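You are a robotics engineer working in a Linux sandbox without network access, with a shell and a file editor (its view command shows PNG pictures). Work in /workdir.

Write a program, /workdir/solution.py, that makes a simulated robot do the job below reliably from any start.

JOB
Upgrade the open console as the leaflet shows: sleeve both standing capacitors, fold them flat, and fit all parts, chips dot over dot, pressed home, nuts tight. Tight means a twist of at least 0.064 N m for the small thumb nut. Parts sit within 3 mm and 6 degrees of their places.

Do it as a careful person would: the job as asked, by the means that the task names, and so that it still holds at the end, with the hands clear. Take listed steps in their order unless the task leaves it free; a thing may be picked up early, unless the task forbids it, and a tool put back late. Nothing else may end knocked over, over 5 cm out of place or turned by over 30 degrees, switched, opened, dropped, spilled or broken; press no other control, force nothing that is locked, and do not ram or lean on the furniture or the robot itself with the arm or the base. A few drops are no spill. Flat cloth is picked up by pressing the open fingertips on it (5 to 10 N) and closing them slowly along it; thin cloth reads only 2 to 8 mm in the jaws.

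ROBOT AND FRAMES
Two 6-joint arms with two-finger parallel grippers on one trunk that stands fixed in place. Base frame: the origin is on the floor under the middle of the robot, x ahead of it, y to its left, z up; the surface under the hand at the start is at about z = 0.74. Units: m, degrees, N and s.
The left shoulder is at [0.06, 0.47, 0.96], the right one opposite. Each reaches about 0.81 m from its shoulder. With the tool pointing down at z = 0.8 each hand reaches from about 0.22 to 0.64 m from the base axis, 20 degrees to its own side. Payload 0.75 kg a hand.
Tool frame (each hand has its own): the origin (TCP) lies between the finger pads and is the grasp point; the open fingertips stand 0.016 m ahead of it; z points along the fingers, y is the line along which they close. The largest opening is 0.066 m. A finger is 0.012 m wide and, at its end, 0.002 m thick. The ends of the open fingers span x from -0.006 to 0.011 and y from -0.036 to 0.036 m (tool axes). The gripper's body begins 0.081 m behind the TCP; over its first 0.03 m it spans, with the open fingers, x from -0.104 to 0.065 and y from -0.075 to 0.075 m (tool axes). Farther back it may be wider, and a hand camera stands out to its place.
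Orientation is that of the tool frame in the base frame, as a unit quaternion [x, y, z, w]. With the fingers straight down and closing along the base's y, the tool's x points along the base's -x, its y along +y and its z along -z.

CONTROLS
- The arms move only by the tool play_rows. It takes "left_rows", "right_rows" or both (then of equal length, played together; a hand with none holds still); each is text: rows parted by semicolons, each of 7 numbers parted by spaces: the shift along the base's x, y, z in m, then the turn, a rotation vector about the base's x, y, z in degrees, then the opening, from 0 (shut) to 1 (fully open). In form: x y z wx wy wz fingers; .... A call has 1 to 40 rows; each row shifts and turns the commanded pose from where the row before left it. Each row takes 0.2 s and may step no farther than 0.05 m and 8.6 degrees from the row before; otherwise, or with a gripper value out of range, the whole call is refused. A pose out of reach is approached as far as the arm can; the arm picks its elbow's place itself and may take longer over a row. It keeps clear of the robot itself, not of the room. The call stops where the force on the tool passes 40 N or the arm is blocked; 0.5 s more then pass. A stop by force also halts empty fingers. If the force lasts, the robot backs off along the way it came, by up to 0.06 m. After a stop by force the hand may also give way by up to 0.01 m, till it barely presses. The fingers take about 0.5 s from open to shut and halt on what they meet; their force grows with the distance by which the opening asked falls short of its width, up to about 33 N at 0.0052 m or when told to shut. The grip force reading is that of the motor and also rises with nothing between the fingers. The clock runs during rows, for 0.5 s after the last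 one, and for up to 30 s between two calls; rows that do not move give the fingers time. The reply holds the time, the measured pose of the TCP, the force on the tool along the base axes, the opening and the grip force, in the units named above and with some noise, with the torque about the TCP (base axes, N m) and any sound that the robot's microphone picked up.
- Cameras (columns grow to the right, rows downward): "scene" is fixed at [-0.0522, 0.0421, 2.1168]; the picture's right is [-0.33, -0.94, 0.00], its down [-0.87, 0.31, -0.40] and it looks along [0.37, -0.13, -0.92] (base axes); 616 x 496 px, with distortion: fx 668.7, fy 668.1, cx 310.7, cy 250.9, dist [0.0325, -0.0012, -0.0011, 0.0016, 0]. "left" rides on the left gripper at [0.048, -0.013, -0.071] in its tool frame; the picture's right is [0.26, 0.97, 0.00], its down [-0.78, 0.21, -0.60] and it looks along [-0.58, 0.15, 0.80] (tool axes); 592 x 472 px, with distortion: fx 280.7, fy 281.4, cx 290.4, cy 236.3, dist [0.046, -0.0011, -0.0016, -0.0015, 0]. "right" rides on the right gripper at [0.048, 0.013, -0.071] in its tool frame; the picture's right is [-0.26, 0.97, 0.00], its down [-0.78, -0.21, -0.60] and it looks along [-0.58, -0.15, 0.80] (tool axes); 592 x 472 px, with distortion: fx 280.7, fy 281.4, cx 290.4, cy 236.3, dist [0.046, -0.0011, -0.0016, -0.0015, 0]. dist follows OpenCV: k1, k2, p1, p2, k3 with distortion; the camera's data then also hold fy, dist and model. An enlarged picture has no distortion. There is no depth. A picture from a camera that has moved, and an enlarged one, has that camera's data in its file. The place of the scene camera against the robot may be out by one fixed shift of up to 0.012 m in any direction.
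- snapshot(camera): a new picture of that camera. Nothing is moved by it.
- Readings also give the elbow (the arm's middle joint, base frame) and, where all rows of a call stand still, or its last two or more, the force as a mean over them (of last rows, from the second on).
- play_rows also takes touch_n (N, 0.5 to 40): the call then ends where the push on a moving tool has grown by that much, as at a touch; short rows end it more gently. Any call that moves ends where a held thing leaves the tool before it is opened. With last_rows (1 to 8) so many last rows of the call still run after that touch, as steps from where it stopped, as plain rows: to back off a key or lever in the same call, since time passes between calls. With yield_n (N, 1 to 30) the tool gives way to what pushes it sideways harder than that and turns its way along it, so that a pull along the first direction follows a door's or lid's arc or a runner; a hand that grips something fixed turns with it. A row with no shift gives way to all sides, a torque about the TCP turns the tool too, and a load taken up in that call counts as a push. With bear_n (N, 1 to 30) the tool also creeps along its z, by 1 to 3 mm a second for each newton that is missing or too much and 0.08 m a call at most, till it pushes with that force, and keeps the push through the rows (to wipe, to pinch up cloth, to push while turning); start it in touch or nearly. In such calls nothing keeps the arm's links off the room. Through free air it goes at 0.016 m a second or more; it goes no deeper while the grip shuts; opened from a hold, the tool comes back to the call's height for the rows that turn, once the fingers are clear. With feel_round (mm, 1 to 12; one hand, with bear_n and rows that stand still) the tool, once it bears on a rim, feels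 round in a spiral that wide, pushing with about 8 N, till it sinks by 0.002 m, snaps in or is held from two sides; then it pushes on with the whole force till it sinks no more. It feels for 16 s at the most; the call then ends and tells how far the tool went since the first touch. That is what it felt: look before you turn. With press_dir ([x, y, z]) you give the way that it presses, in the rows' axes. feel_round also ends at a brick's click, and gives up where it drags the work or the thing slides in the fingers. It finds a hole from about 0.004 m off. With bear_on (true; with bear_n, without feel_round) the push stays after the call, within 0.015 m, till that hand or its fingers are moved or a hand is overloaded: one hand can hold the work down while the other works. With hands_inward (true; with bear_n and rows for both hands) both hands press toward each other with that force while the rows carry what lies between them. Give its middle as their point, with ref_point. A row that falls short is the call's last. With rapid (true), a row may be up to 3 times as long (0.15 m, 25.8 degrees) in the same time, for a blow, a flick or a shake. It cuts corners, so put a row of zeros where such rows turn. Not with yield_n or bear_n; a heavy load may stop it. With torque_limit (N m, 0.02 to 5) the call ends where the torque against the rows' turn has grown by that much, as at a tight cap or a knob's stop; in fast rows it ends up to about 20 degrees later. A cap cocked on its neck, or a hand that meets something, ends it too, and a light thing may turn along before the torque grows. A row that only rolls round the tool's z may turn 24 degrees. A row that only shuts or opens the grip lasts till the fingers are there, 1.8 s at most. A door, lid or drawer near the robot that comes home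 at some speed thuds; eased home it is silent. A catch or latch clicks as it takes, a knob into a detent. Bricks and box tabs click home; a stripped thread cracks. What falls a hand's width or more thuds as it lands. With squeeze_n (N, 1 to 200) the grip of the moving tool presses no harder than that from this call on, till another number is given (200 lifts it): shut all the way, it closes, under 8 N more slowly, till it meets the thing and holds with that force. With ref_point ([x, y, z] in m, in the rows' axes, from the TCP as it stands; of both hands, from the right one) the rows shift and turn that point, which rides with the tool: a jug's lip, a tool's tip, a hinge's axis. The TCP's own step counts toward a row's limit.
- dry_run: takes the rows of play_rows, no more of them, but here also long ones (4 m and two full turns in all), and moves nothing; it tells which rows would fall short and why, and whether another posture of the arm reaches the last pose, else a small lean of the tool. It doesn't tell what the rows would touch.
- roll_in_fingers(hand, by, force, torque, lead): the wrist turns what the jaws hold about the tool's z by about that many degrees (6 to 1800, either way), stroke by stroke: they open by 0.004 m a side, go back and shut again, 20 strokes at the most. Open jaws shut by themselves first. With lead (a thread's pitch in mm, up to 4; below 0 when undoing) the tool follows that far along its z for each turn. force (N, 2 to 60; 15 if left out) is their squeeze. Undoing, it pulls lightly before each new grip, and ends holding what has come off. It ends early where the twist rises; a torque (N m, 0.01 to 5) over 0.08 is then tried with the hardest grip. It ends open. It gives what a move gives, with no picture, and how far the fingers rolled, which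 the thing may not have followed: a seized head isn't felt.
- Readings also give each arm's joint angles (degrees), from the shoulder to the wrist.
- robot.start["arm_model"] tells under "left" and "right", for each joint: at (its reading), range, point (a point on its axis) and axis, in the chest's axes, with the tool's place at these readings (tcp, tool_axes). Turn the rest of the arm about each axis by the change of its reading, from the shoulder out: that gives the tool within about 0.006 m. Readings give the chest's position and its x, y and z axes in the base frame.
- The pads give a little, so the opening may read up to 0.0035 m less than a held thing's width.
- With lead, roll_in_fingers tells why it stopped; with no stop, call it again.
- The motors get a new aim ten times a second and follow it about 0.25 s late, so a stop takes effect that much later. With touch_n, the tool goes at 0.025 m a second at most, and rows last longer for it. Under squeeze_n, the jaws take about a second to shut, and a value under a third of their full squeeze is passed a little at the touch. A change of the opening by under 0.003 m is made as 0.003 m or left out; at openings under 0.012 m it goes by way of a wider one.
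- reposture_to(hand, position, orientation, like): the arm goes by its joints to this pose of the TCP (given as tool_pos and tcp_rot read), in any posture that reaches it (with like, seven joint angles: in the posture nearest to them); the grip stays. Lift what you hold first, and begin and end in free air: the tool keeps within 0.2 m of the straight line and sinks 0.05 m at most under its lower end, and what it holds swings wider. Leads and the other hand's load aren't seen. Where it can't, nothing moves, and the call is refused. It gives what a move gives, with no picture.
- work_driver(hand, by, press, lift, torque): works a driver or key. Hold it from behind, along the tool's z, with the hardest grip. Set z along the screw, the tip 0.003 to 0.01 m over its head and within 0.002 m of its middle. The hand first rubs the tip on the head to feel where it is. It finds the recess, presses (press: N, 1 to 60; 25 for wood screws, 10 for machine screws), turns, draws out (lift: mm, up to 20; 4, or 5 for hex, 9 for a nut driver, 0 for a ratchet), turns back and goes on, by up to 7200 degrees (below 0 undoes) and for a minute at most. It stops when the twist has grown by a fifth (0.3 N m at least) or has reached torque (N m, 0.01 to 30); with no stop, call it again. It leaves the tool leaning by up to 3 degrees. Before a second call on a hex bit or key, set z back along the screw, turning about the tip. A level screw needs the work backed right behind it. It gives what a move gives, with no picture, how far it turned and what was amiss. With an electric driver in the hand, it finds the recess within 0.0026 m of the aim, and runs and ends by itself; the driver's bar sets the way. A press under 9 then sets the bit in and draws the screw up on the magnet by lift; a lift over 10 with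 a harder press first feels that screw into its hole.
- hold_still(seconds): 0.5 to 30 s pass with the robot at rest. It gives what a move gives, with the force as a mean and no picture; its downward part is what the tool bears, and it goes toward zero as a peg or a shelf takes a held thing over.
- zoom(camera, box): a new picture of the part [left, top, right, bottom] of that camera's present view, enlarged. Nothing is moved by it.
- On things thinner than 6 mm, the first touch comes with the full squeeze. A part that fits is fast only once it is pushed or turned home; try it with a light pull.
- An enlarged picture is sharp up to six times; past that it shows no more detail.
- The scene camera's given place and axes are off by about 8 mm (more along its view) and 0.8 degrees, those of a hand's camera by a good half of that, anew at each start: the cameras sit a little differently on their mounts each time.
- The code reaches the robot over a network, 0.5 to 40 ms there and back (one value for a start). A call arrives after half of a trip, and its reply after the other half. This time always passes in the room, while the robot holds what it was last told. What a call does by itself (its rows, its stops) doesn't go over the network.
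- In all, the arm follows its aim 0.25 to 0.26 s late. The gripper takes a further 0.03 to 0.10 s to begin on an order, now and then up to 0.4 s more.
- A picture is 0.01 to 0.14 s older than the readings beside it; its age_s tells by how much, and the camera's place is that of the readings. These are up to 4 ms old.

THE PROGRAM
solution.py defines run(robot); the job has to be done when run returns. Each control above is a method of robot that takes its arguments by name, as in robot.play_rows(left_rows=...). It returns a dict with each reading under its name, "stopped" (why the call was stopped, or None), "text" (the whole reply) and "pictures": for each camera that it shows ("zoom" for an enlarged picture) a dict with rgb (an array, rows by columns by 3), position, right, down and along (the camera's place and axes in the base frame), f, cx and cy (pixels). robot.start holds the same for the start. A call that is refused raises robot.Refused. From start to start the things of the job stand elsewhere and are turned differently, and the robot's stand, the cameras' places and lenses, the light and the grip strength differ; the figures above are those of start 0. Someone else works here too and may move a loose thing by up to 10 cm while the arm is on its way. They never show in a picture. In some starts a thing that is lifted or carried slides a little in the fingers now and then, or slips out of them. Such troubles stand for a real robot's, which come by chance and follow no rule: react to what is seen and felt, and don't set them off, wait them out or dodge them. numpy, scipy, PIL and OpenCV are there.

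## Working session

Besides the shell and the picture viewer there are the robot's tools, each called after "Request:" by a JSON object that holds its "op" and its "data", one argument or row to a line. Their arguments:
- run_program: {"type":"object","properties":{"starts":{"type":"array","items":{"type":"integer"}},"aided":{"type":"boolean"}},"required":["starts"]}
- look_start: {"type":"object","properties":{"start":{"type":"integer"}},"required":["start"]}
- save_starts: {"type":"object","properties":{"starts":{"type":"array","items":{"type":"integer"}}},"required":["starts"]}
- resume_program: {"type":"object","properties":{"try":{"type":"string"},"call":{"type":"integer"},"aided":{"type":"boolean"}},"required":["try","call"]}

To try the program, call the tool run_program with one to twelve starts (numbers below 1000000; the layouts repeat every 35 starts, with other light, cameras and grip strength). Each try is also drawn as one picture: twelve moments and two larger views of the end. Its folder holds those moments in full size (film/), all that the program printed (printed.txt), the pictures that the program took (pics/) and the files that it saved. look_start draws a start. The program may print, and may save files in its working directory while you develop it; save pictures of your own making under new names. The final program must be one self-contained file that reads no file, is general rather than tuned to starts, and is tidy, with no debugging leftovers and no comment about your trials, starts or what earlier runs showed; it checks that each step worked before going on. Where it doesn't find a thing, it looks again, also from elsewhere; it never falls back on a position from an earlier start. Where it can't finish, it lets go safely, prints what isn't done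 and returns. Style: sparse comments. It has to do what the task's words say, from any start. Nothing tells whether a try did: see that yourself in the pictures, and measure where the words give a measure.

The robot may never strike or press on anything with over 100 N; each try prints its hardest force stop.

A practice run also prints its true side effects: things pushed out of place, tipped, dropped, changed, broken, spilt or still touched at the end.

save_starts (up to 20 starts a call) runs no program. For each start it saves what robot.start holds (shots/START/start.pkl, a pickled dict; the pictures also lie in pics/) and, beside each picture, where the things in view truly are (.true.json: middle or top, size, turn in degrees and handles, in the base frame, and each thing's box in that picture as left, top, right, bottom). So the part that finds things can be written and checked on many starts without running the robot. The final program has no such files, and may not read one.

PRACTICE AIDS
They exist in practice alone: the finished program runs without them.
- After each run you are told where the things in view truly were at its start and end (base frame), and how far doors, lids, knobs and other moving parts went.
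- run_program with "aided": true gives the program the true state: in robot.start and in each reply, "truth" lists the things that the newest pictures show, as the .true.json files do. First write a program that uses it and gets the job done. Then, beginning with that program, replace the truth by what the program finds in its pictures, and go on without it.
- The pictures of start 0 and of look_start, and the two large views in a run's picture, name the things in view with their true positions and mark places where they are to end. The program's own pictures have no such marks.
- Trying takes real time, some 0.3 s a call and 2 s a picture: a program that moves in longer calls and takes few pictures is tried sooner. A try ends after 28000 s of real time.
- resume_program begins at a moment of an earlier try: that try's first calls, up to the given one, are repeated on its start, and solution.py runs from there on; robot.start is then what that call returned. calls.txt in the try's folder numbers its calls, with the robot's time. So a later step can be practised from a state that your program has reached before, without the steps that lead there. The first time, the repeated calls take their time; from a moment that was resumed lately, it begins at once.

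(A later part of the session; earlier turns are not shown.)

Request:
{"op": "run_program", "data": {
  "starts": [76,75,111,107,216,146,142,181]
}}

```text
start 76: the program ran to its end; ended at 387 s after 268 calls; force stops 0; side effects: none; picture: runs/009_start76/film.png
truly, at the start (base frame, m): open console middle [0.475, -0.1, 0.766], turned -90.0 degrees; shrink sleeve middle [0.299, 0.106, 0.744], turned -75.0 degrees; shrink sleeve middle [0.54, 0.138, 0.749], turned 5.0 degrees; nylon spacer middle [0.418, -0.256, 0.751], turned 176.0 degrees; nylon spacer middle [0.525, -0.364, 0.751], turned -162.0 degrees; heat sink middle [0.576, 0.092, 0.757], turned 158.0 degrees; cartridge guide middle [0.555, -0.31, 0.758], turned -90.0 degrees; static memory chip middle [0.463, 0.095, 0.749], turned -26.0 degrees; static memory chip middle [0.448, 0.152, 0.749], turned 52.0 degrees; boot chip middle [0.328, 0.186, 0.75], turned -163.0 degrees; upgrade card middle [0.42, -0.335, 0.761], turned -90.0 degrees; small thumb nut middle [0.47, -0.368, 0.751], turned -155.0 degrees; small thumb nut middle [0.389, -0.509, 0.747], turned 31.0 degrees; graphics chip middle [0.277, -0.32, 0.744], turned -85.0 degrees; modulator lid middle [0.52, 0.195, 0.757], turned -90.0 degrees; jack block middle [0.453, -0.512, 0.753], turned -150.0 degrees
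truly, at the end (base frame, m): open console middle [0.475, -0.1, 0.766], turned -90.0 degrees; shrink sleeve middle [0.299, 0.106, 0.744], turned -175.0 degrees; shrink sleeve middle [0.54, 0.138, 0.749], turned 4.0 degrees; nylon spacer middle [0.418, -0.256, 0.751], turned 176.0 degrees; nylon spacer middle [0.525, -0.364, 0.751], turned -162.0 degrees; heat sink middle [0.576, 0.092, 0.757], turned 158.0 degrees; cartridge guide middle [0.555, -0.31, 0.758], turned -90.0 degrees; static memory chip middle [0.426, -0.065, 0.771], turned -87.0 degrees; boot chip middle [0.328, 0.186, 0.75], turned -163.0 degrees; upgrade card middle [0.42, -0.335, 0.761], turned -90.0 degrees; small thumb nut middle [0.47, -0.368, 0.751], turned -155.0 degrees; small thumb nut middle [0.389, -0.509, 0.747], turned 31.0 degrees; graphics chip middle [0.469, -0.122, 0.773], turned -88.0 degrees; modulator lid middle [0.52, 0.195, 0.757], turned -90.0 degrees; jack block middle [0.453, -0.512, 0.753], turned -150.0 degrees

start 75: the program ran to its end; ended at 342 s after 243 calls; force stops 0; side effects: none; picture: runs/009_start75/film.png
truly, at the start (base frame, m): open console middle [0.475, -0.05, 0.766], turned -90.0 degrees; shrink sleeve middle [0.307, 0.375, 0.744], turned -85.0 degrees; nylon spacer middle [0.331, -0.118, 0.751], turned 137.0 degrees; nylon spacer middle [0.519, -0.321, 0.751], turned 14.0 degrees; heat sink middle [0.52, 0.155, 0.757], turned -90.0 degrees; cartridge guide middle [0.555, -0.26, 0.758], turned -90.0 degrees; static memory chip middle [0.399, 0.151, 0.749], turned 139.0 degrees; static memory chip middle [0.387, 0.332, 0.744], turned 14.0 degrees; boot chip middle [0.288, 0.254, 0.748], turned 109.0 degrees; upgrade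 card middle [0.385, -0.321, 0.753], turned -68.0 degrees; small thumb nut middle [0.323, -0.302, 0.751], turned -30.0 degrees; small thumb nut middle [0.498, -0.42, 0.747], turned 14.0 degrees; graphics chip middle [0.278, -0.173, 0.744], turned 94.0 degrees; modulator lid middle [0.52, 0.245, 0.757], turned -90.0 degrees; jack block middle [0.574, -0.437, 0.749], turned -62.0 degrees; standing blue capacitor middle [0.477, 0.034, 0.785], turned to 0.0 degrees (shut 0.0, open 90.0)
truly, at the end (base frame, m): open console middle [0.475, -0.05, 0.766], turned -90.0 degrees; shrink sleeve middle [0.269, 0.058, 0.744], turned -140.0 degrees; shrink sleeve middle [0.307, 0.375, 0.744], turned -85.0 degrees; nylon spacer middle [0.331, -0.118, 0.751], turned 137.0 degrees; nylon spacer middle [0.519, -0.321, 0.751], turned 14.0 degrees; heat sink middle [0.52, 0.155, 0.757], turned -90.0 degrees; cartridge guide middle [0.555, -0.26, 0.758], turned -90.0 degrees; static memory chip middle [0.399, 0.151, 0.749], turned 140.0 degrees; static memory chip middle [0.419, -0.02, 0.771], turned -90.0 degrees; boot chip middle [0.288, 0.254, 0.748], turned 109.0 degrees; upgrade card middle [0.385, -0.321, 0.753], turned -68.0 degrees; small thumb nut middle [0.323, -0.302, 0.751], turned -30.0 degrees; small thumb nut middle [0.498, -0.42, 0.747], turned 14.0 degrees; graphics chip middle [0.471, -0.075, 0.77], turned -90.0 degrees; modulator lid middle [0.52, 0.245, 0.757], turned -90.0 degrees; jack block middle [0.574, -0.437, 0.749], turned -62.0 degrees
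truly, parts that move: standing blue capacitor turns from 0 (shut) to 90 (open) degrees: 0 at the start, 0 to 0 on the way, 0 at the end; standing brown capacitor turns from 0 (shut) to 90 (open) degrees: 0 at the start, 0 to 0 on the way, -0 at the end

start 111: the program ran to its end; ended at 534 s after 308 calls; force stops 0; side effects: none; picture: runs/009_start111/film.png
truly, at the start (base frame, m): open console middle [0.475, -0.1, 0.766], turned -90.0 degrees; shrink sleeve middle [0.299, 0.106, 0.744], turned -75.0 degrees; shrink sleeve middle [0.54, 0.138, 0.749], turned 5.0 degrees; nylon spacer middle [0.418, -0.256, 0.751], turned 176.0 degrees; nylon spacer middle [0.525, -0.364, 0.751], turned -162.0 degrees; heat sink middle [0.576, 0.092, 0.757], turned 158.0 degrees; cartridge guide middle [0.555, -0.31, 0.758], turned -90.0 degrees; static memory chip middle [0.463, 0.095, 0.749], turned -26.0 degrees; static memory chip middle [0.448, 0.152, 0.749], turned 52.0 degrees; boot chip middle [0.328, 0.186, 0.75], turned -163.0 degrees; upgrade card middle [0.42, -0.335, 0.761], turned -90.0 degrees; small thumb nut middle [0.47, -0.368, 0.751], turned -155.0 degrees; small thumb nut middle [0.389, -0.509, 0.747], turned 31.0 degrees; graphics chip middle [0.277, -0.32, 0.744], turned -85.0 degrees; modulator lid middle [0.52, 0.195, 0.757], turned -90.0 degrees; jack block middle [0.453, -0.512, 0.753], turned -150.0 degrees
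truly, at the end (base frame, m): open console middle [0.48, -0.098, 0.766], turned -90.0 degrees; shrink sleeve middle [0.299, 0.106, 0.744], turned -75.0 degrees; shrink sleeve middle [0.54, 0.138, 0.749], turned 7.0 degrees; nylon spacer middle [0.475, -0.078, 0.771], turned -180.0 degrees; heat sink middle [0.576, 0.092, 0.757], turned 158.0 degrees; cartridge guide middle [0.555, -0.31, 0.758], turned -90.0 degrees; static memory chip middle [0.463, 0.095, 0.749], turned -26.0 degrees; static memory chip middle [0.448, 0.152, 0.749], turned 52.0 degrees; boot chip middle [0.329, 0.186, 0.75], turned -164.0 degrees; upgrade card middle [0.476, -0.123, 0.774], turned -90.0 degrees; small thumb nut middle [0.476, -0.078, 0.788], turned -87.0 degrees; graphics chip middle [0.277, -0.32, 0.744], turned -85.0 degrees; modulator lid middle [0.52, 0.195, 0.757], turned -90.0 degrees; jack block middle [0.453, -0.512, 0.753], turned -150.0 degrees; standing brown capacitor middle [0.482, -0.046, 0.785], turned to -0.0 degrees (shut 0.0, open 90.0); blue job tray middle [0.455, -0.1, 0.75], turned -90.0 degrees
truly, parts that move: standing brown capacitor turns from 0 (shut) to 90 (open) degrees: -0 at the start, -0 to -0 on the way, -0 at the end

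start 107: the program ran to its end; ended at 86 s after 48 calls; force stops 0; side effects: none; picture: runs/009_start107/film.png
truly, at the start (base frame, m): open console middle [0.525, -0.05, 0.766], turned -90.0 degrees; shrink sleeve middle [0.319, 0.096, 0.744], turned 84.0 degrees; shrink sleeve middle [0.462, 0.35, 0.744], turned 124.0 degrees; nylon spacer middle [0.337, 0.061, 0.746], turned -63.0 degrees; nylon spacer middle [0.531, -0.32, 0.751], turned -38.0 degrees; heat sink middle [0.506, 0.16, 0.757], turned -158.0 degrees; cartridge guide middle [0.605, -0.26, 0.758], turned -90.0 degrees; static memory chip middle [0.332, 0.144, 0.744], turned -116.0 degrees; static memory chip middle [0.631, 0.174, 0.749], turned 178.0 degrees; boot chip middle [0.482, 0.269, 0.749], turned 124.0 degrees; upgrade card middle [0.476, -0.266, 0.761], turned -117.0 degrees; small thumb nut middle [0.367, -0.326, 0.751], turned 18.0 degrees; small thumb nut middle [0.397, -0.435, 0.747], turned -168.0 degrees; graphics chip middle [0.33, -0.242, 0.744], turned 102.0 degrees; modulator lid middle [0.57, 0.245, 0.757], turned -90.0 degrees; jack block middle [0.599, -0.464, 0.753], turned -33.0 degrees
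truly, at the end (base frame, m): open console middle [0.525, -0.05, 0.766], turned -90.0 degrees; shrink sleeve middle [0.319, 0.096, 0.744], turned 84.0 degrees; shrink sleeve middle [0.462, 0.35, 0.744], turned 124.0 degrees; nylon spacer middle [0.337, 0.061, 0.746], turned -63.0 degrees; nylon spacer middle [0.531, -0.32, 0.751], turned -38.0 degrees; heat sink middle [0.506, 0.16, 0.757], turned -158.0 degrees; cartridge guide middle [0.605, -0.26, 0.758], turned -90.0 degrees; static memory chip middle [0.332, 0.144, 0.744], turned -116.0 degrees; static memory chip middle [0.631, 0.174, 0.749], turned 178.0 degrees; boot chip middle [0.482, 0.269, 0.749], turned 124.0 degrees; upgrade card middle [0.476, -0.266, 0.761], turned -117.0 degrees; small thumb nut middle [0.367, -0.326, 0.751], turned 18.0 degrees; small thumb nut middle [0.397, -0.435, 0.747], turned -168.0 degrees; graphics chip middle [0.33, -0.242, 0.744], turned 102.0 degrees; modulator lid middle [0.57, 0.245, 0.757], turned -90.0 degrees; jack block middle [0.599, -0.464, 0.753], turned -33.0 degrees

start 216: the program ran to its end; ended at 70 s after 38 calls; force stops 0; side effects: none; picture: runs/009_start216/film.png
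truly, at the start (base frame, m): open console middle [0.475, -0.1, 0.766], turned -90.0 degrees; shrink sleeve middle [0.299, 0.106, 0.744], turned -75.0 degrees; shrink sleeve middle [0.54, 0.138, 0.749], turned 5.0 degrees; nylon spacer middle [0.418, -0.256, 0.751], turned 176.0 degrees; heat sink middle [0.576, 0.092, 0.757], turned 158.0 degrees; cartridge guide middle [0.555, -0.31, 0.758], turned -90.0 degrees; static memory chip middle [0.463, 0.095, 0.749], turned -26.0 degrees; static memory chip middle [0.448, 0.152, 0.749], turned 52.0 degrees; boot chip middle [0.328, 0.186, 0.75], turned -163.0 degrees; upgrade card middle [0.42, -0.335, 0.761], turned -90.0 degrees; small thumb nut middle [0.47, -0.368, 0.751], turned -155.0 degrees; small thumb nut middle [0.389, -0.509, 0.747], turned 31.0 degrees; graphics chip middle [0.277, -0.32, 0.744], turned -85.0 degrees; modulator lid middle [0.52, 0.195, 0.757], turned -90.0 degrees; jack block middle [0.453, -0.512, 0.753], turned -150.0 degrees; standing blue capacitor middle [0.477, -0.016, 0.785], turned to 0.0 degrees (shut 0.0, open 90.0)
truly, at the end (base frame, m): open console middle [0.475, -0.1, 0.766], turned -90.0 degrees; shrink sleeve middle [0.299, 0.106, 0.744], turned -75.0 degrees; shrink sleeve middle [0.54, 0.138, 0.749], turned 5.0 degrees; nylon spacer middle [0.418, -0.256, 0.751], turned 176.0 degrees; nylon spacer middle [0.525, -0.364, 0.751], turned -162.0 degrees; heat sink middle [0.576, 0.092, 0.757], turned 158.0 degrees; cartridge guide middle [0.555, -0.31, 0.758], turned -90.0 degrees; static memory chip middle [0.463, 0.095, 0.749], turned -26.0 degrees; static memory chip middle [0.448, 0.152, 0.749], turned 52.0 degrees; boot chip middle [0.328, 0.186, 0.75], turned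 -163.0 degrees; upgrade card middle [0.42, -0.335, 0.761], turned -90.0 degrees; small thumb nut middle [0.47, -0.368, 0.751], turned -155.0 degrees; small thumb nut middle [0.389, -0.509, 0.747], turned 31.0 degrees; graphics chip middle [0.277, -0.32, 0.744], turned -85.0 degrees; modulator lid middle [0.52, 0.195, 0.757], turned -90.0 degrees; jack block middle [0.453, -0.512, 0.753], turned -150.0 degrees
truly, parts that move: standing blue capacitor turns from 0 (shut) to 90 (open) degrees: 0 at the start, 0 to 0 on the way, 0 at the end; standing brown capacitor turns from 0 (shut) to 90 (open) degrees: 0 at the start, 0 to 0 on the way, 0 at the end

start 146: the program ran to its end; ended at 70 s after 39 calls; force stops 0; side effects: none; picture: runs/009_start146/film.png
truly, at the start (base frame, m): open console middle [0.475, -0.1, 0.766], turned -90.0 degrees; shrink sleeve middle [0.299, 0.106, 0.744], turned -75.0 degrees; shrink sleeve middle [0.54, 0.138, 0.749], turned 5.0 degrees; nylon spacer middle [0.418, -0.256, 0.751], turned 176.0 degrees; nylon spacer middle [0.525, -0.364, 0.751], turned -162.0 degrees; heat sink middle [0.576, 0.092, 0.757], turned 158.0 degrees; cartridge guide middle [0.555, -0.31, 0.758], turned -90.0 degrees; static memory chip middle [0.463, 0.095, 0.749], turned -26.0 degrees; static memory chip middle [0.448, 0.152, 0.749], turned 52.0 degrees; boot chip middle [0.328, 0.186, 0.75], turned -163.0 degrees; upgrade card middle [0.42, -0.335, 0.761], turned -90.0 degrees; small thumb nut middle [0.47, -0.368, 0.751], turned -155.0 degrees; small thumb nut middle [0.389, -0.509, 0.747], turned 31.0 degrees; graphics chip middle [0.277, -0.32, 0.744], turned -85.0 degrees; modulator lid middle [0.52,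 0.195, 0.757], turned -90.0 degrees; jack block middle [0.453, -0.512, 0.753], turned -150.0 degrees
truly, at the end (base frame, m): open console middle [0.475, -0.1, 0.766], turned -90.0 degrees; shrink sleeve middle [0.299, 0.106, 0.744], turned -75.0 degrees; shrink sleeve middle [0.54, 0.138, 0.749], turned 5.0 degrees; nylon spacer middle [0.418, -0.256, 0.751], turned 176.0 degrees; nylon spacer middle [0.525, -0.364, 0.751], turned -162.0 degrees; heat sink middle [0.576, 0.092, 0.757], turned 158.0 degrees; cartridge guide middle [0.555, -0.31, 0.758], turned -90.0 degrees; static memory chip middle [0.463, 0.095, 0.749], turned -26.0 degrees; static memory chip middle [0.448, 0.152, 0.749], turned 52.0 degrees; boot chip middle [0.328, 0.186, 0.75], turned -163.0 degrees; upgrade card middle [0.42, -0.335, 0.761], turned -90.0 degrees; small thumb nut middle [0.47, -0.368, 0.751], turned -155.0 degrees; small thumb nut middle [0.389, -0.509, 0.747], turned 31.0 degrees; graphics chip middle [0.277, -0.32, 0.744], turned -85.0 degrees; modulator lid middle [0.52, 0.195, 0.757], turned -90.0 degrees; jack block middle [0.453, -0.512, 0.753], turned -150.0 degrees

start 142: the program ran to its end; ended at 97 s after 50 calls; force stops 0; side effects: none; picture: runs/009_start142/film.png
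truly, at the start (base frame, m): open console middle [0.525, -0.05, 0.766], turned -90.0 degrees; shrink sleeve middle [0.319, 0.096, 0.744], turned 84.0 degrees; shrink sleeve middle [0.462, 0.35, 0.744], turned 124.0 degrees; nylon spacer middle [0.337, 0.061, 0.746], turned -63.0 degrees; nylon spacer middle [0.531, -0.32, 0.751], turned -38.0 degrees; heat sink middle [0.506, 0.16, 0.757], turned -158.0 degrees; cartridge guide middle [0.605, -0.26, 0.758], turned -90.0 degrees; static memory chip middle [0.332, 0.144, 0.744], turned -116.0 degrees; static memory chip middle [0.631, 0.174, 0.749], turned 178.0 degrees; boot chip middle [0.482, 0.269, 0.749], turned 124.0 degrees; upgrade card middle [0.476, -0.266, 0.761], turned -117.0 degrees; small thumb nut middle [0.366, -0.326, 0.751], turned 18.0 degrees; small thumb nut middle [0.397, -0.435, 0.747], turned -168.0 degrees; graphics chip middle [0.33, -0.242, 0.744], turned 102.0 degrees; modulator lid middle [0.57, 0.245, 0.757], turned -90.0 degrees; jack block middle [0.599, -0.464, 0.753], turned -33.0 degrees
truly, at the end (base frame, m): open console middle [0.525, -0.05, 0.766], turned -90.0 degrees; shrink sleeve middle [0.319, 0.096, 0.744], turned 84.0 degrees; shrink sleeve middle [0.462, 0.35, 0.744], turned 124.0 degrees; nylon spacer middle [0.337, 0.061, 0.746], turned -63.0 degrees; nylon spacer middle [0.531, -0.32, 0.751], turned -38.0 degrees; heat sink middle [0.506, 0.16, 0.757], turned -158.0 degrees; cartridge guide middle [0.605, -0.26, 0.758], turned -90.0 degrees; static memory chip middle [0.332, 0.144, 0.744], turned -116.0 degrees; static memory chip middle [0.631, 0.174, 0.749], turned 178.0 degrees; boot chip middle [0.482, 0.269, 0.749], turned 124.0 degrees; upgrade card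 middle [0.476, -0.266, 0.761], turned -117.0 degrees; small thumb nut middle [0.366, -0.326, 0.751], turned 18.0 degrees; small thumb nut middle [0.397, -0.435, 0.747], turned -168.0 degrees; graphics chip middle [0.33, -0.242, 0.744], turned 102.0 degrees; modulator lid middle [0.57, 0.245, 0.757], turned -90.0 degrees; jack block middle [0.599, -0.464, 0.753], turned -33.0 degrees

start 181: the program ran to its end; ended at 488 s after 361 calls; force stops 0; side effects: none; picture: runs/009_start181/film.png
truly, at the start (base frame, m): open console middle [0.475, -0.1, 0.766], turned -90.0 degrees; shrink sleeve middle [0.299, 0.106, 0.744], turned -75.0 degrees; shrink sleeve middle [0.54, 0.138, 0.749], turned 5.0 degrees; nylon spacer middle [0.418, -0.256, 0.751], turned 176.0 degrees; heat sink middle [0.576, 0.092, 0.757], turned 158.0 degrees; cartridge guide middle [0.555, -0.31, 0.758], turned -90.0 degrees; static memory chip middle [0.463, 0.095, 0.749], turned -26.0 degrees; static memory chip middle [0.448, 0.152, 0.749], turned 52.0 degrees; boot chip middle [0.328, 0.186, 0.75], turned -163.0 degrees; upgrade card middle [0.42, -0.335, 0.761], turned -90.0 degrees; small thumb nut middle [0.47, -0.368, 0.751], turned -155.0 degrees; small thumb nut middle [0.389, -0.509, 0.747], turned 31.0 degrees; graphics chip middle [0.277, -0.32, 0.744], turned -85.0 degrees; modulator lid middle [0.52, 0.195, 0.757], turned -90.0 degrees; jack block middle [0.453, -0.512, 0.753], turned -150.0 degrees; standing blue capacitor middle [0.477, -0.016, 0.785], turned to 0.0 degrees (shut 0.0, open 90.0)
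truly, at the end (base frame, m): open console middle [0.473, -0.098, 0.766], turned -89.0 degrees; shrink sleeve middle [0.299, 0.106, 0.744], turned 178.0 degrees; shrink sleeve middle [0.54, 0.138, 0.749], turned 4.0 degrees; nylon spacer middle [0.418, -0.256, 0.751], turned 176.0 degrees; nylon spacer middle [0.525, -0.364, 0.751], turned -162.0 degrees; heat sink middle [0.53, -0.046, 0.78], turned 91.0 degrees; cartridge guide middle [0.529, -0.121, 0.778], turned 91.0 degrees; static memory chip middle [0.463, 0.095, 0.749], turned -26.0 degrees; boot chip middle [0.329, 0.186, 0.75], turned -164.0 degrees; upgrade card middle [0.42, -0.335, 0.761], turned -90.0 degrees; small thumb nut middle [0.47, -0.368, 0.751], turned -155.0 degrees; small thumb nut middle [0.389, -0.509, 0.747], turned 31.0 degrees; graphics chip middle [0.277, -0.32, 0.744], turned -85.0 degrees; modulator lid middle [0.513, 0.004, 0.784], turned -89.0 degrees; jack block middle [0.514, -0.207, 0.781], turned -89.0 degrees
truly, parts that move: standing blue capacitor turns from 0 (shut) to 90 (open) degrees: 0 at the start, 0 to 0 on the way, 0 at the end; standing brown capacitor turns from 0 (shut) to 90 (open) degrees: 0 at the start, 0 to 0 on the way, 0 at the end
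```

```bash
cd /workdir; ls; wc -l src/*.py dev/*.py; for s in 107 216 146 142; do echo "== $s"; tail -n 12 runs/009_start$s/log.txt | cut -c1-220; tail -n 12 runs/009_start$s/printed.txt | cut -c1-200; done
```

```text
dev
mont.py
pics
runs
shots
solution.py
src
start0
tmp
    75 src/a_base.py
   318 src/b_shape.py
    39 src/c_hand.py
   224 src/c_models.py
   288 src/d_arm.py
   136 src/e_room.py
   191 src/f_bench.py
   123 src/g_plan.py
   200 src/h_hands.py
    23 dev/aid.py
    48 dev/ba.py
    40 dev/board0.py
    47 dev/cal1.py
    55 dev/cal2.py
    21 dev/coll.py
    41 dev/dv.py
    98 dev/exp1.py
    94 dev/exp2.py
    30 dev/fing.py
    60 dev/fing2.py
    36 dev/fr0.py
    32 dev/fr1.py
    28 dev/fr2.py
    18 dev/fr3.py
    94 dev/k0.py
    12 dev/look.py
    17 dev/mos.py
    67 dev/pm0.py
    12 dev/sfm.py
     8 dev/show.py
    40 dev/spy.py
    29 dev/t1.py
    19 dev/t10.py
     4 dev/t11.py
    10 dev/t12.py
    23 dev/t2.py
    12 dev/t3.py
     5 dev/t4.py
    15 dev/t5.py
    12 dev/t6.py
    10 dev/t7.py
     6 dev/t8.py
    12 dev/t9.py
    40 dev/tray0.py
  2712 total
== 107
    ~~~~~~~~~~~~~~^^^^^
  File "/workdir/src/f_bench.py", line 154, in calibrate
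    travel(arm, q[np.argmin(cost + self.random.uniform(0, 0.2 + 0.3 * misses, len(q)))], self.terrain())
    ~~~~~~^^^^^^^^^^^^^^^^^^^^^^^^^^^^^^^^^^^^^^^^^^^^^^^^^^^^^^^^^^^^^^^^^^^^^^^^^^^^^^^^^^^^^^^^^^^^^^
  File "/workdir/src/e_room.py", line 123, in travel
    arm.through([x for way in ways for x in (*way, way[-1])])
    ~~~~~~~~~~~^^^^^^^^^^^^^^^^^^^^^^^^^^^^^^^^^^^^^^^^^^^^^^
  File "/workdir/src/d_arm.py", line 156, in through
    aims, far = [], np.max(np.abs(qs[-1] - self.goal)) > 6 * DEG
                                  ~~^^^^
IndexError: list index out of range

== 216
    b=Hands(robot);b.prepare();spy.log('true console',o.console[:3,3])
                   ~~~~~~~~~^^
  File "/workdir/src/f_bench.py", line 189, in prepare
    self.calibrate(arm)
    ~~~~~~~~~~~~~~^^^^^
  File "/workdir/src/f_bench.py", line 154, in calibrate
    travel(arm, q[np.argmin(cost + self.random.uniform(0, 0.2 + 0.3 * misses, len(q)))], self.terrain())
    ~~~~~~^^^^^^^^^^^^^^^^^^^^^^^^^^^^^^^^^^^^^^^^^^^^^^^^^^^^^^^^^^^^^^^^^^^^^^^^^^^^^^^^^^^^^^^^^^^^^^
  File "/workdir/src/e_room.py", line 125, in travel
    raise Trouble('no free way for the arm')
d_arm.Trouble: no free way for the arm

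== 146
    b=Hands(robot);b.prepare();spy.log('true console',o.console[:3,3])
                   ~~~~~~~~~^^
  File "/workdir/src/f_bench.py", line 189, in prepare
    self.calibrate(arm)
    ~~~~~~~~~~~~~~^^^^^
  File "/workdir/src/f_bench.py", line 154, in calibrate
    travel(arm, q[np.argmin(cost + self.random.uniform(0, 0.2 + 0.3 * misses, len(q)))], self.terrain())
    ~~~~~~^^^^^^^^^^^^^^^^^^^^^^^^^^^^^^^^^^^^^^^^^^^^^^^^^^^^^^^^^^^^^^^^^^^^^^^^^^^^^^^^^^^^^^^^^^^^^^
  File "/workdir/src/e_room.py", line 125, in travel
    raise Trouble('no free way for the arm')
d_arm.Trouble: no free way for the arm

== 142
    ~~~~~~~~~~~~~~^^^^^
  File "/workdir/src/f_bench.py", line 154, in calibrate
    travel(arm, q[np.argmin(cost + self.random.uniform(0, 0.2 + 0.3 * misses, len(q)))], self.terrain())
    ~~~~~~^^^^^^^^^^^^^^^^^^^^^^^^^^^^^^^^^^^^^^^^^^^^^^^^^^^^^^^^^^^^^^^^^^^^^^^^^^^^^^^^^^^^^^^^^^^^^^
  File "/workdir/src/e_room.py", line 123, in travel
    arm.through([x for way in ways for x in (*way, way[-1])])
    ~~~~~~~~~~~^^^^^^^^^^^^^^^^^^^^^^^^^^^^^^^^^^^^^^^^^^^^^^
  File "/workdir/src/d_arm.py", line 156, in through
    aims, far = [], np.max(np.abs(qs[-1] - self.goal)) > 6 * DEG
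                                  ~~^^^^
IndexError: list index out of range
```

```bash
cd /workdir; cat src/a_base.py src/d_arm.py
```

```text
import copy

import cv2
import numpy as np
from scipy.spatial.transform import Rotation
import spy  #dev

cv2.setNumThreads(1)

# Lengths are in millimetres and angles in radians; only the robot's controls use metres and degrees.
DEG = np.pi / 180
EX, EY, EZ = np.eye(3)


def rot(axis, angle=1.0):
    return cv2.Rodrigues(np.asarray(axis, float) * angle)[0]


def rotvec(R):
    return Rotation.from_matrix(R).as_rotvec()


def pose(R=None, p=(0, 0, 0)):
    M = np.eye(4)
    M[:3, 3] = p
    if R is not None:
        M[:3, :3] = R
    return M


def shift(*p):
    return pose(None, np.ravel(p))


def inv(M):
    return pose(M[:3, :3].T, -M[:3, :3].T @ M[:3, 3])


def apply(M, P):
    return np.asarray(P) @ M[:3, :3].T + M[:3, 3]


def twist(x):
    return pose(rot(x[3:]), x[:3])


def untwist(M):
    return np.r_[M[:3, 3], rotvec(M[:3, :3])]


def norm(v):
    return np.linalg.norm(v, axis=-1)


def unit(v):
    return v / (norm(v)[..., None] + 1e-12)


def angle(a, b):
    return np.arccos(np.clip(np.sum(unit(a) * unit(b), -1), -1, 1))


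def swing(a, b):
    """The shortest turn that takes direction a to direction b."""
    return rot(unit(np.cross(a, b)), angle(a, b))


def apart(A, B):
    d = untwist(inv(A) @ B)
    return norm(d[:3]), norm(d[3:])


def blend(A, B, s):
    turn = rot(rotvec(B[:3, :3] @ A[:3, :3].T), s)
    return pose(turn @ A[:3, :3], A[:3, 3] + s * (B[:3, 3] - A[:3, 3]))
from c_models import *


# ---------------------------------------------------------------- kinematics
# Joint vector: heading, shoulder, elbow, forearm roll, wrist pitch, hand roll.

def spin(axis, a):
    R = np.zeros(np.shape(a) + (3, 3))
    j, k = (axis + 1) % 3, (axis + 2) % 3
    R[..., axis, axis] = 1
    R[..., j, j] = R[..., k, k] = np.cos(a)
    R[..., k, j], R[..., j, k] = np.sin(a), -np.sin(a)
    return R


class Chain:
    """The arm as its motors read it."""

    def __init__(self, start, side):
        model = start['arm_model'][side]
        at = np.array(model['point']) * 1000
        self.shoulder = at[1] + np.array(start['chest position']) * 1000
        self.upper, self.fore = norm(at[3] - at[1]), norm(at[5] - at[3])
        self.hand = norm(np.array(model['tcp']) * 1000 - at[5])
        self.sign = np.sign(model['axis'][0][2])
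        outward = rot(EZ, self.sign * model['at'][0] * DEG) @ EX
        self.lean = np.arctan2((at[3] - at[1]) @ outward, (at[3] - at[1])[2]) - model['at'][1] * DEG

    def frames(self, q):
        """Tool pose, and each joint's axis and a point on it."""
        heading = spin(2, q[0])
        elbow = self.shoulder + heading @ spin(1, q[1] + self.lean)[:, 2] * self.upper
        fore = heading @ spin(1, q[1] + q[2])
        wrist = elbow + fore[:, 2] * self.fore
        rolled = fore @ spin(2, q[3])
        R = rolled @ spin(1, q[4]) @ spin(2, q[5])
        axes = np.array([EZ, heading[:, 1], heading[:, 1], fore[:, 2], rolled[:, 1], R[:, 2]])
        points = np.array([self.shoulder, self.shoulder, elbow, wrist, wrist, wrist])
        return pose(R, wrist + R[:, 2] * self.hand), axes, points

    def tool(self, q):
        return self.frames(q)[0]

    def jacobian(self, q):
        M, axes, points = self.frames(q)
        return np.r_[np.cross(axes, M[:3, 3] - points).T, axes.T]

    def joints(self, M):
        """Joint angles for one tool pose or many; NaN where it is too far."""
        w = M[..., :3, 3] - self.hand * M[..., :3, 2] - self.shoulder
        r, d = norm(w[..., :2]), norm(w)
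        c = (self.upper ** 2 + d * d - self.fore ** 2) / (2 * self.upper * d)
        a = np.arctan2(r, w[..., 2]) - np.arccos(np.where(np.abs(c) < 1, c, np.nan))
        b = np.arctan2(r - self.upper * np.sin(a), w[..., 2] - self.upper * np.cos(a))
        heading = np.arctan2(w[..., 1], w[..., 0])
        W = np.swapaxes(spin(2, heading) @ spin(1, b), -1, -2) @ M[..., :3, :3]
        return np.stack([heading, a - self.lean, b - a + self.lean, np.arctan2(W[..., 1, 2], W[..., 0, 2]),
                         np.arccos(np.clip(W[..., 2, 2], -1, 1)), np.arctan2(W[..., 2, 1], -W[..., 2, 0])], -1)

    def lead(self, q, slack):
        """The command that holds the joints at q, each at a share (-1 to 1) of its friction."""
        M, axes, points = self.frames(q)
        upper, fore, hand = np.diff([*points[1:4], M[:3, 3]], axis=0) @ [np.cos(q[0]), np.sin(q[0]), 0] / 300
        wrist = 0.28 * axes[3:5] @ np.cross(EZ, M[:3, 2])
        sag = np.array([0, -upper - 0.68 * fore - 0.36 * hand, -0.4 * fore - 0.1 * hand, *wrist, 0]) * DEG
        return q + sag + slack * (FRICTION + np.abs(sag) * [0, 0.46, 0.1, 0, 0, 0])

    def read(self, reply, side):
        """Joint angles that agree best with all the readings of a reply."""
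        angles = np.array(reply[side + '_joint angles'])[[0, 1, 3, 4, 5, 6]] * DEG
        q = angles * [self.sign, 1, 1, self.sign, 1, self.sign]
        M, axes, points = self.frames(q)
        R = Rotation.from_quat(reply[side + '_tcp_rot']).as_matrix()
        elbow = np.cross(axes, points[2] - points).T * (np.arange(6) < 2)
        J = np.r_[self.jacobian(q), elbow, np.eye(6)]
        miss = np.r_[np.array(reply[side + '_tool_pos']) * 1000 - M[:3, 3], rotvec(R @ M[:3, :3].T),
                     np.array(reply[side + '_elbow']) * 1000 - points[2], np.zeros(6)]
        w = 1 / np.repeat([0.08, 0.06 * DEG, 0.1, 0.05 * DEG], [3, 3, 3, 6])
        return q + np.linalg.lstsq(J * w[:, None], miss * w, rcond=None)[0]


LOWEST = np.array([-100, -60, 34, -115, 14, -165]) * DEG
HIGHEST = np.array([100, 66, 150, 115, 118, 165]) * DEG
FRICTION = np.array([0.1, 0.47, 0.27, 0.06, 0.1, 0.09]) * DEG
GIVE = np.array([0.4, 0.21, 0.18, 0.9, 0.9, 2.0]) * DEG / 1000
JAWS = 66.0


class Trouble(Exception):
    """A step that did not go as planned."""


class Arm:
    """One arm: moves it in spite of friction, and learns from pictures where it truly is."""

    def __init__(self, robot, side):
        self.robot, self.side = robot, side
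        self.chain = Chain(robot.start, side)
        self.offsets, self.base, self.sightings = np.zeros(6), np.eye(4), []
        self.note(robot.start)
        self.mount = inv(self.chain.tool(self.q)) @ camera_pose(robot.start['pictures'][side])
        self.opening, self.adrift = JAWS, True
        self.lose_aim()

    def note(self, reply):
        self.reply, self.q = reply, self.chain.read(reply, self.side)
        self.gap = reply[self.side + '_finger_gap'] * 1000
        self.force = np.array(reply[self.side + '_force'])

    def lose_aim(self):
        self.aim, self.goal = self.chain.tool(self.q), self.q.copy()
        self.trim, self.slack = np.zeros(6), np.zeros(6)

    def tool_at(self, q):
        return self.base @ self.chain.tool(q + self.offsets)

    @property
    def tool(self):
        return self.tool_at(self.q)

    def solve(self, M):
        return self.chain.joints(inv(self.base) @ M) - self.offsets

    def reaches(self, q, spare=0.0):
        return np.all((q > LOWEST + spare) & (q < HIGHEST - spare), -1)

    def repose(self, q):
        """Goes to a pose in free air in a way that makes the commanded pose known."""
        M = self.chain.tool(q)
        like = np.insert(q * [self.chain.sign, 1, 1, self.chain.sign, 1, self.chain.sign], 2, 0) / DEG
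        self.note(self.robot.reposture_to(hand=self.side, position=list(M[:3, 3] / 1000), like=list(like),
                                          orientation=list(Rotation.from_matrix(M[:3, :3]).as_quat())))
        self.lose_aim()
        if not self.reply['stopped']:
            self.aim, self.adrift = M, False

    def send(self, aims, pace=1.0, rest=0, **options):
        """Plays rows through the commanded poses; pace is the share of the longest allowed row."""
        rows = []
        for M in aims:
            move, turn = M[:3, 3] - self.aim[:3, 3], rotvec(M[:3, :3] @ self.aim[:3, :3].T) / DEG
            n = int(max(norm(move) / 49, norm(turn) / 8.5) / pace) + 1
            rows += [np.r_[move / 1000, turn] / n] * n
            self.aim = M
        rows += [np.zeros(6)] * rest
        for first in range(0, len(rows), 40):
            text = ';'.join(' '.join(f'{v:.6f}' for v in (*row, self.opening / JAWS)) for row in rows[first:first + 40])
            self.note(self.robot.play_rows(**{self.side + '_rows': text}, **options))
            self.adrift |= 'out of reach' in self.reply['text']
            if self.reply['stopped'] or 'out of reach' in self.reply['text']:
                self.lose_aim()
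                raise Trouble(self.reply['stopped'] or 'out of reach')

    def through(self, qs, pace=1.0, rest=1, learn=1.0):
        """Moves through joint poses, leading each joint by its friction; learn is the weight on a miss in height."""
        aims, far = [], np.max(np.abs(qs[-1] - self.goal)) > 6 * DEG
        self.trim *= np.clip(1.2 - np.max(np.abs(qs[-1] - self.goal)) / (20 * DEG), 0, 1)
        for q in qs:
            way = np.clip((q - self.goal) / (0.12 * DEG), -1, 1)
            self.slack = self.slack + np.abs(way) * (np.sign(way) - self.slack)
            self.goal = q
            aims.append(self.chain.tool(self.chain.lead(q, self.slack) + self.trim))
        self.send(aims, pace, rest)
        if learn is not None:
            self.correct(0.8 if far else 0.55, learn)

    def correct(self, gain, height=1.0):
        """Trims the command against what the fingertips miss of their goal, mostly with the wrist."""
        J = self.chain.jacobian(self.q)
        J[:3] += np.cross(J[3:].T, TIP * self.chain.tool(self.q)[:3, 2]).T
        miss = np.clip(J @ (self.goal - self.q), -5, 5) * [1, 1, height, 1, 1, 1]
        ready = (np.array([0.12, 0.3, 0.1, 0.5, 0.5, 0.5]) * DEG) ** 2
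        tolerance = np.diag(np.array([0.25, 0.25, 1.2, 0.4 * DEG, 0.4 * DEG, 0.3 * DEG]) ** 2)
        self.trim = np.clip(self.trim + gain * ready * (J.T @ np.linalg.solve(J * ready @ J.T + tolerance, miss)),
                            -2 * DEG, 2 * DEG)

    def relax(self):
        """Takes off any push without moving."""
        self.goal, self.slack, self.trim = self.q.copy(), np.zeros(6), np.zeros(6)
        self.send([self.chain.tool(self.chain.lead(self.goal, 0))], rest=1)

    def line(self, M, step=12.0, **how):
        """Moves the tool along a straight line."""
        here = self.tool_at(self.goal)
        far, turn = apart(here, M)
        n = int(max(far / step, turn / (6 * DEG))) + 1
        qs = self.solve(np.array([blend(here, M, (k + 1) / n) for k in range(n)]))
        if not np.all(self.reaches(qs, -3.5 * DEG)):
            raise Trouble('out of reach')
        self.through(qs, **how)

    def grip(self, opening, squeeze=None):
        self.opening = float(np.clip(opening, 0, JAWS))
        self.send([], rest=2, **({'squeeze_n': squeeze} if squeeze else {}))

    def push(self, forces, rest=2):
        """Pushes with the fingertips at their goal, by each of the forces in turn."""
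        M, axes, points = self.chain.frames(self.goal)
        levers = np.cross(axes, apply(M, TIP_MIDDLE) - points) @ self.base[:3, :3].T
        torques = np.reshape(forces, (-1, 3)) @ levers.T
        self.slack = np.where(np.abs(torques[-1]) > 300, np.sign(torques[-1]), self.slack)
        hold = self.chain.lead(self.goal, self.slack) + self.trim
        self.send([self.chain.tool(hold + GIVE * torque) for torque in torques], 0.25, rest)

    def look(self, box=(0, 0, 592, 472), settle=True):
        if settle:
            self.note(self.robot.hold_still(seconds=0.5))
        picture = self.robot.zoom(camera=self.side, box=[int(round(v)) for v in box])['pictures']['zoom']
        view = View(picture, self.tool @ self.mount)
        block_fingers(view, self.mount, self.gap)
        spy.keep(view, self)  #dev
        return view

    def look_at(self, point, size, settle=True):
        """An enlarged picture that is about size wide at the point."""
        lens = self.robot.start['pictures'][self.side]
        height, width = lens['rgb'].shape[:2]
        c = apply(inv(self.tool @ self.mount), point)
        u = c[:2] / max(c[2], 1) * lens['f'] + [lens['cx'], lens['cy']]
        share = np.clip(size * lens['f'] / max(c[2], 1) / height, 1 / 6, 1)
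        extent = share * np.array([width, height])
        corner = np.clip(u - extent / 2, 0, [width, height] - extent)
        return self.look(np.r_[corner, corner + extent], settle)

    def find_mount(self):
        """Measures where the camera sits on the hand from the outline of the fingers."""
        shots = []
        for opening in (22, JAWS):
            self.grip(opening)
            view = self.look(settle=False)
            view.blocked[:] = 0
            view.camera = self.mount
            shots.append((FingerOutline(self.gap), view))
        steps = np.stack(np.meshgrid(*[np.arange(-24, 24.1, 1.5)] * 3), -1).reshape(-1, 3)
        score = -0.001 * norm(steps)
        for outline, view in shots:
            matcher = Matcher(view, 5)
            P, along, out, tone = (v[::3] for v in outline.edges(None)[:4])
            n = project_edges(view, inv(self.mount), P, along, out)[2]
            for point, way in zip(P, n):
                score += matcher.support(view.project(point + steps), way, -1) / len(P)
        best = None
        for k in np.argsort(-score)[[0, 5, 20]]:
            M = shift(steps[k])
            for reach in (12, 6):
                prior, scores = stiffness(6, 0.5), []
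                for outline, view in shots:
                    fit = fit_edges(outline, view, M, reach, prior, M if scores else shift(steps[k]))
                    M, prior = fit.pose, prior + fit.info
                    scores.append(fit.score)
            if best is None or sum(scores) > best[0]:
                best = sum(scores), M
        spy.log('mount', best[0], (inv(best[1]) @ self.mount)[:3, 3])  #dev
        if best[0] > 1.2:
            self.mount = inv(best[1]) @ self.mount
        return best[0] > 1.2

    def learn(self, tool, info):
        """Takes in a true tool pose, with its information in the tool's axes, for the present readings."""
        self.sightings.append((self.q, tool, info))
        prior = np.r_[np.array([1.2, 0.7, 0.9, 3, 2, 3]) * DEG, 60, 60, 1.5, np.array([0.15, 0.15, 10]) * DEG] ** -2
        about = shift(450, 0, 750)
        x = np.r_[self.offsets, untwist(inv(about) @ self.base @ about)]
        for _ in range(4):
            A, b = np.diag(prior), -prior * x
            for q, true, weight in self.sightings:
                M = self.tool_at(q)
                back = np.kron(np.eye(2), M[:3, :3].T)
                moved = np.eye(6)
                moved[:3, 3:] = np.cross(np.eye(3), M[:3, 3] - about[:3, 3]).T
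                turned = np.kron(np.eye(2), self.base[:3, :3]) @ self.chain.jacobian(q + self.offsets)
                J, miss = back @ np.c_[turned, moved], untwist(inv(M) @ true)
                weight = weight / (1 + (miss @ weight @ miss / 40 if len(self.sightings) > 3 else 0))
                A, b = A + J.T @ weight @ J, b + J.T @ weight @ miss
            x = x + np.linalg.solve(A, b)
            self.offsets, self.base = x[:6], about @ twist(x[6:]) @ inv(about)


def camera_pose(picture):
    u, _, v = np.linalg.svd(np.array([picture['right'], picture['down'], picture['along']]).T)
    return pose(u @ v, np.array(picture['position']) * 1000)


def carried(info, X):
    """The information on a pose M, restated for the pose M X."""
    A = np.kron(np.eye(2), X[:3, :3])
    A[:3, 3:] = np.cross(X[:3, 3], X[:3, :3].T).T
    return A.T @ info @ A
```

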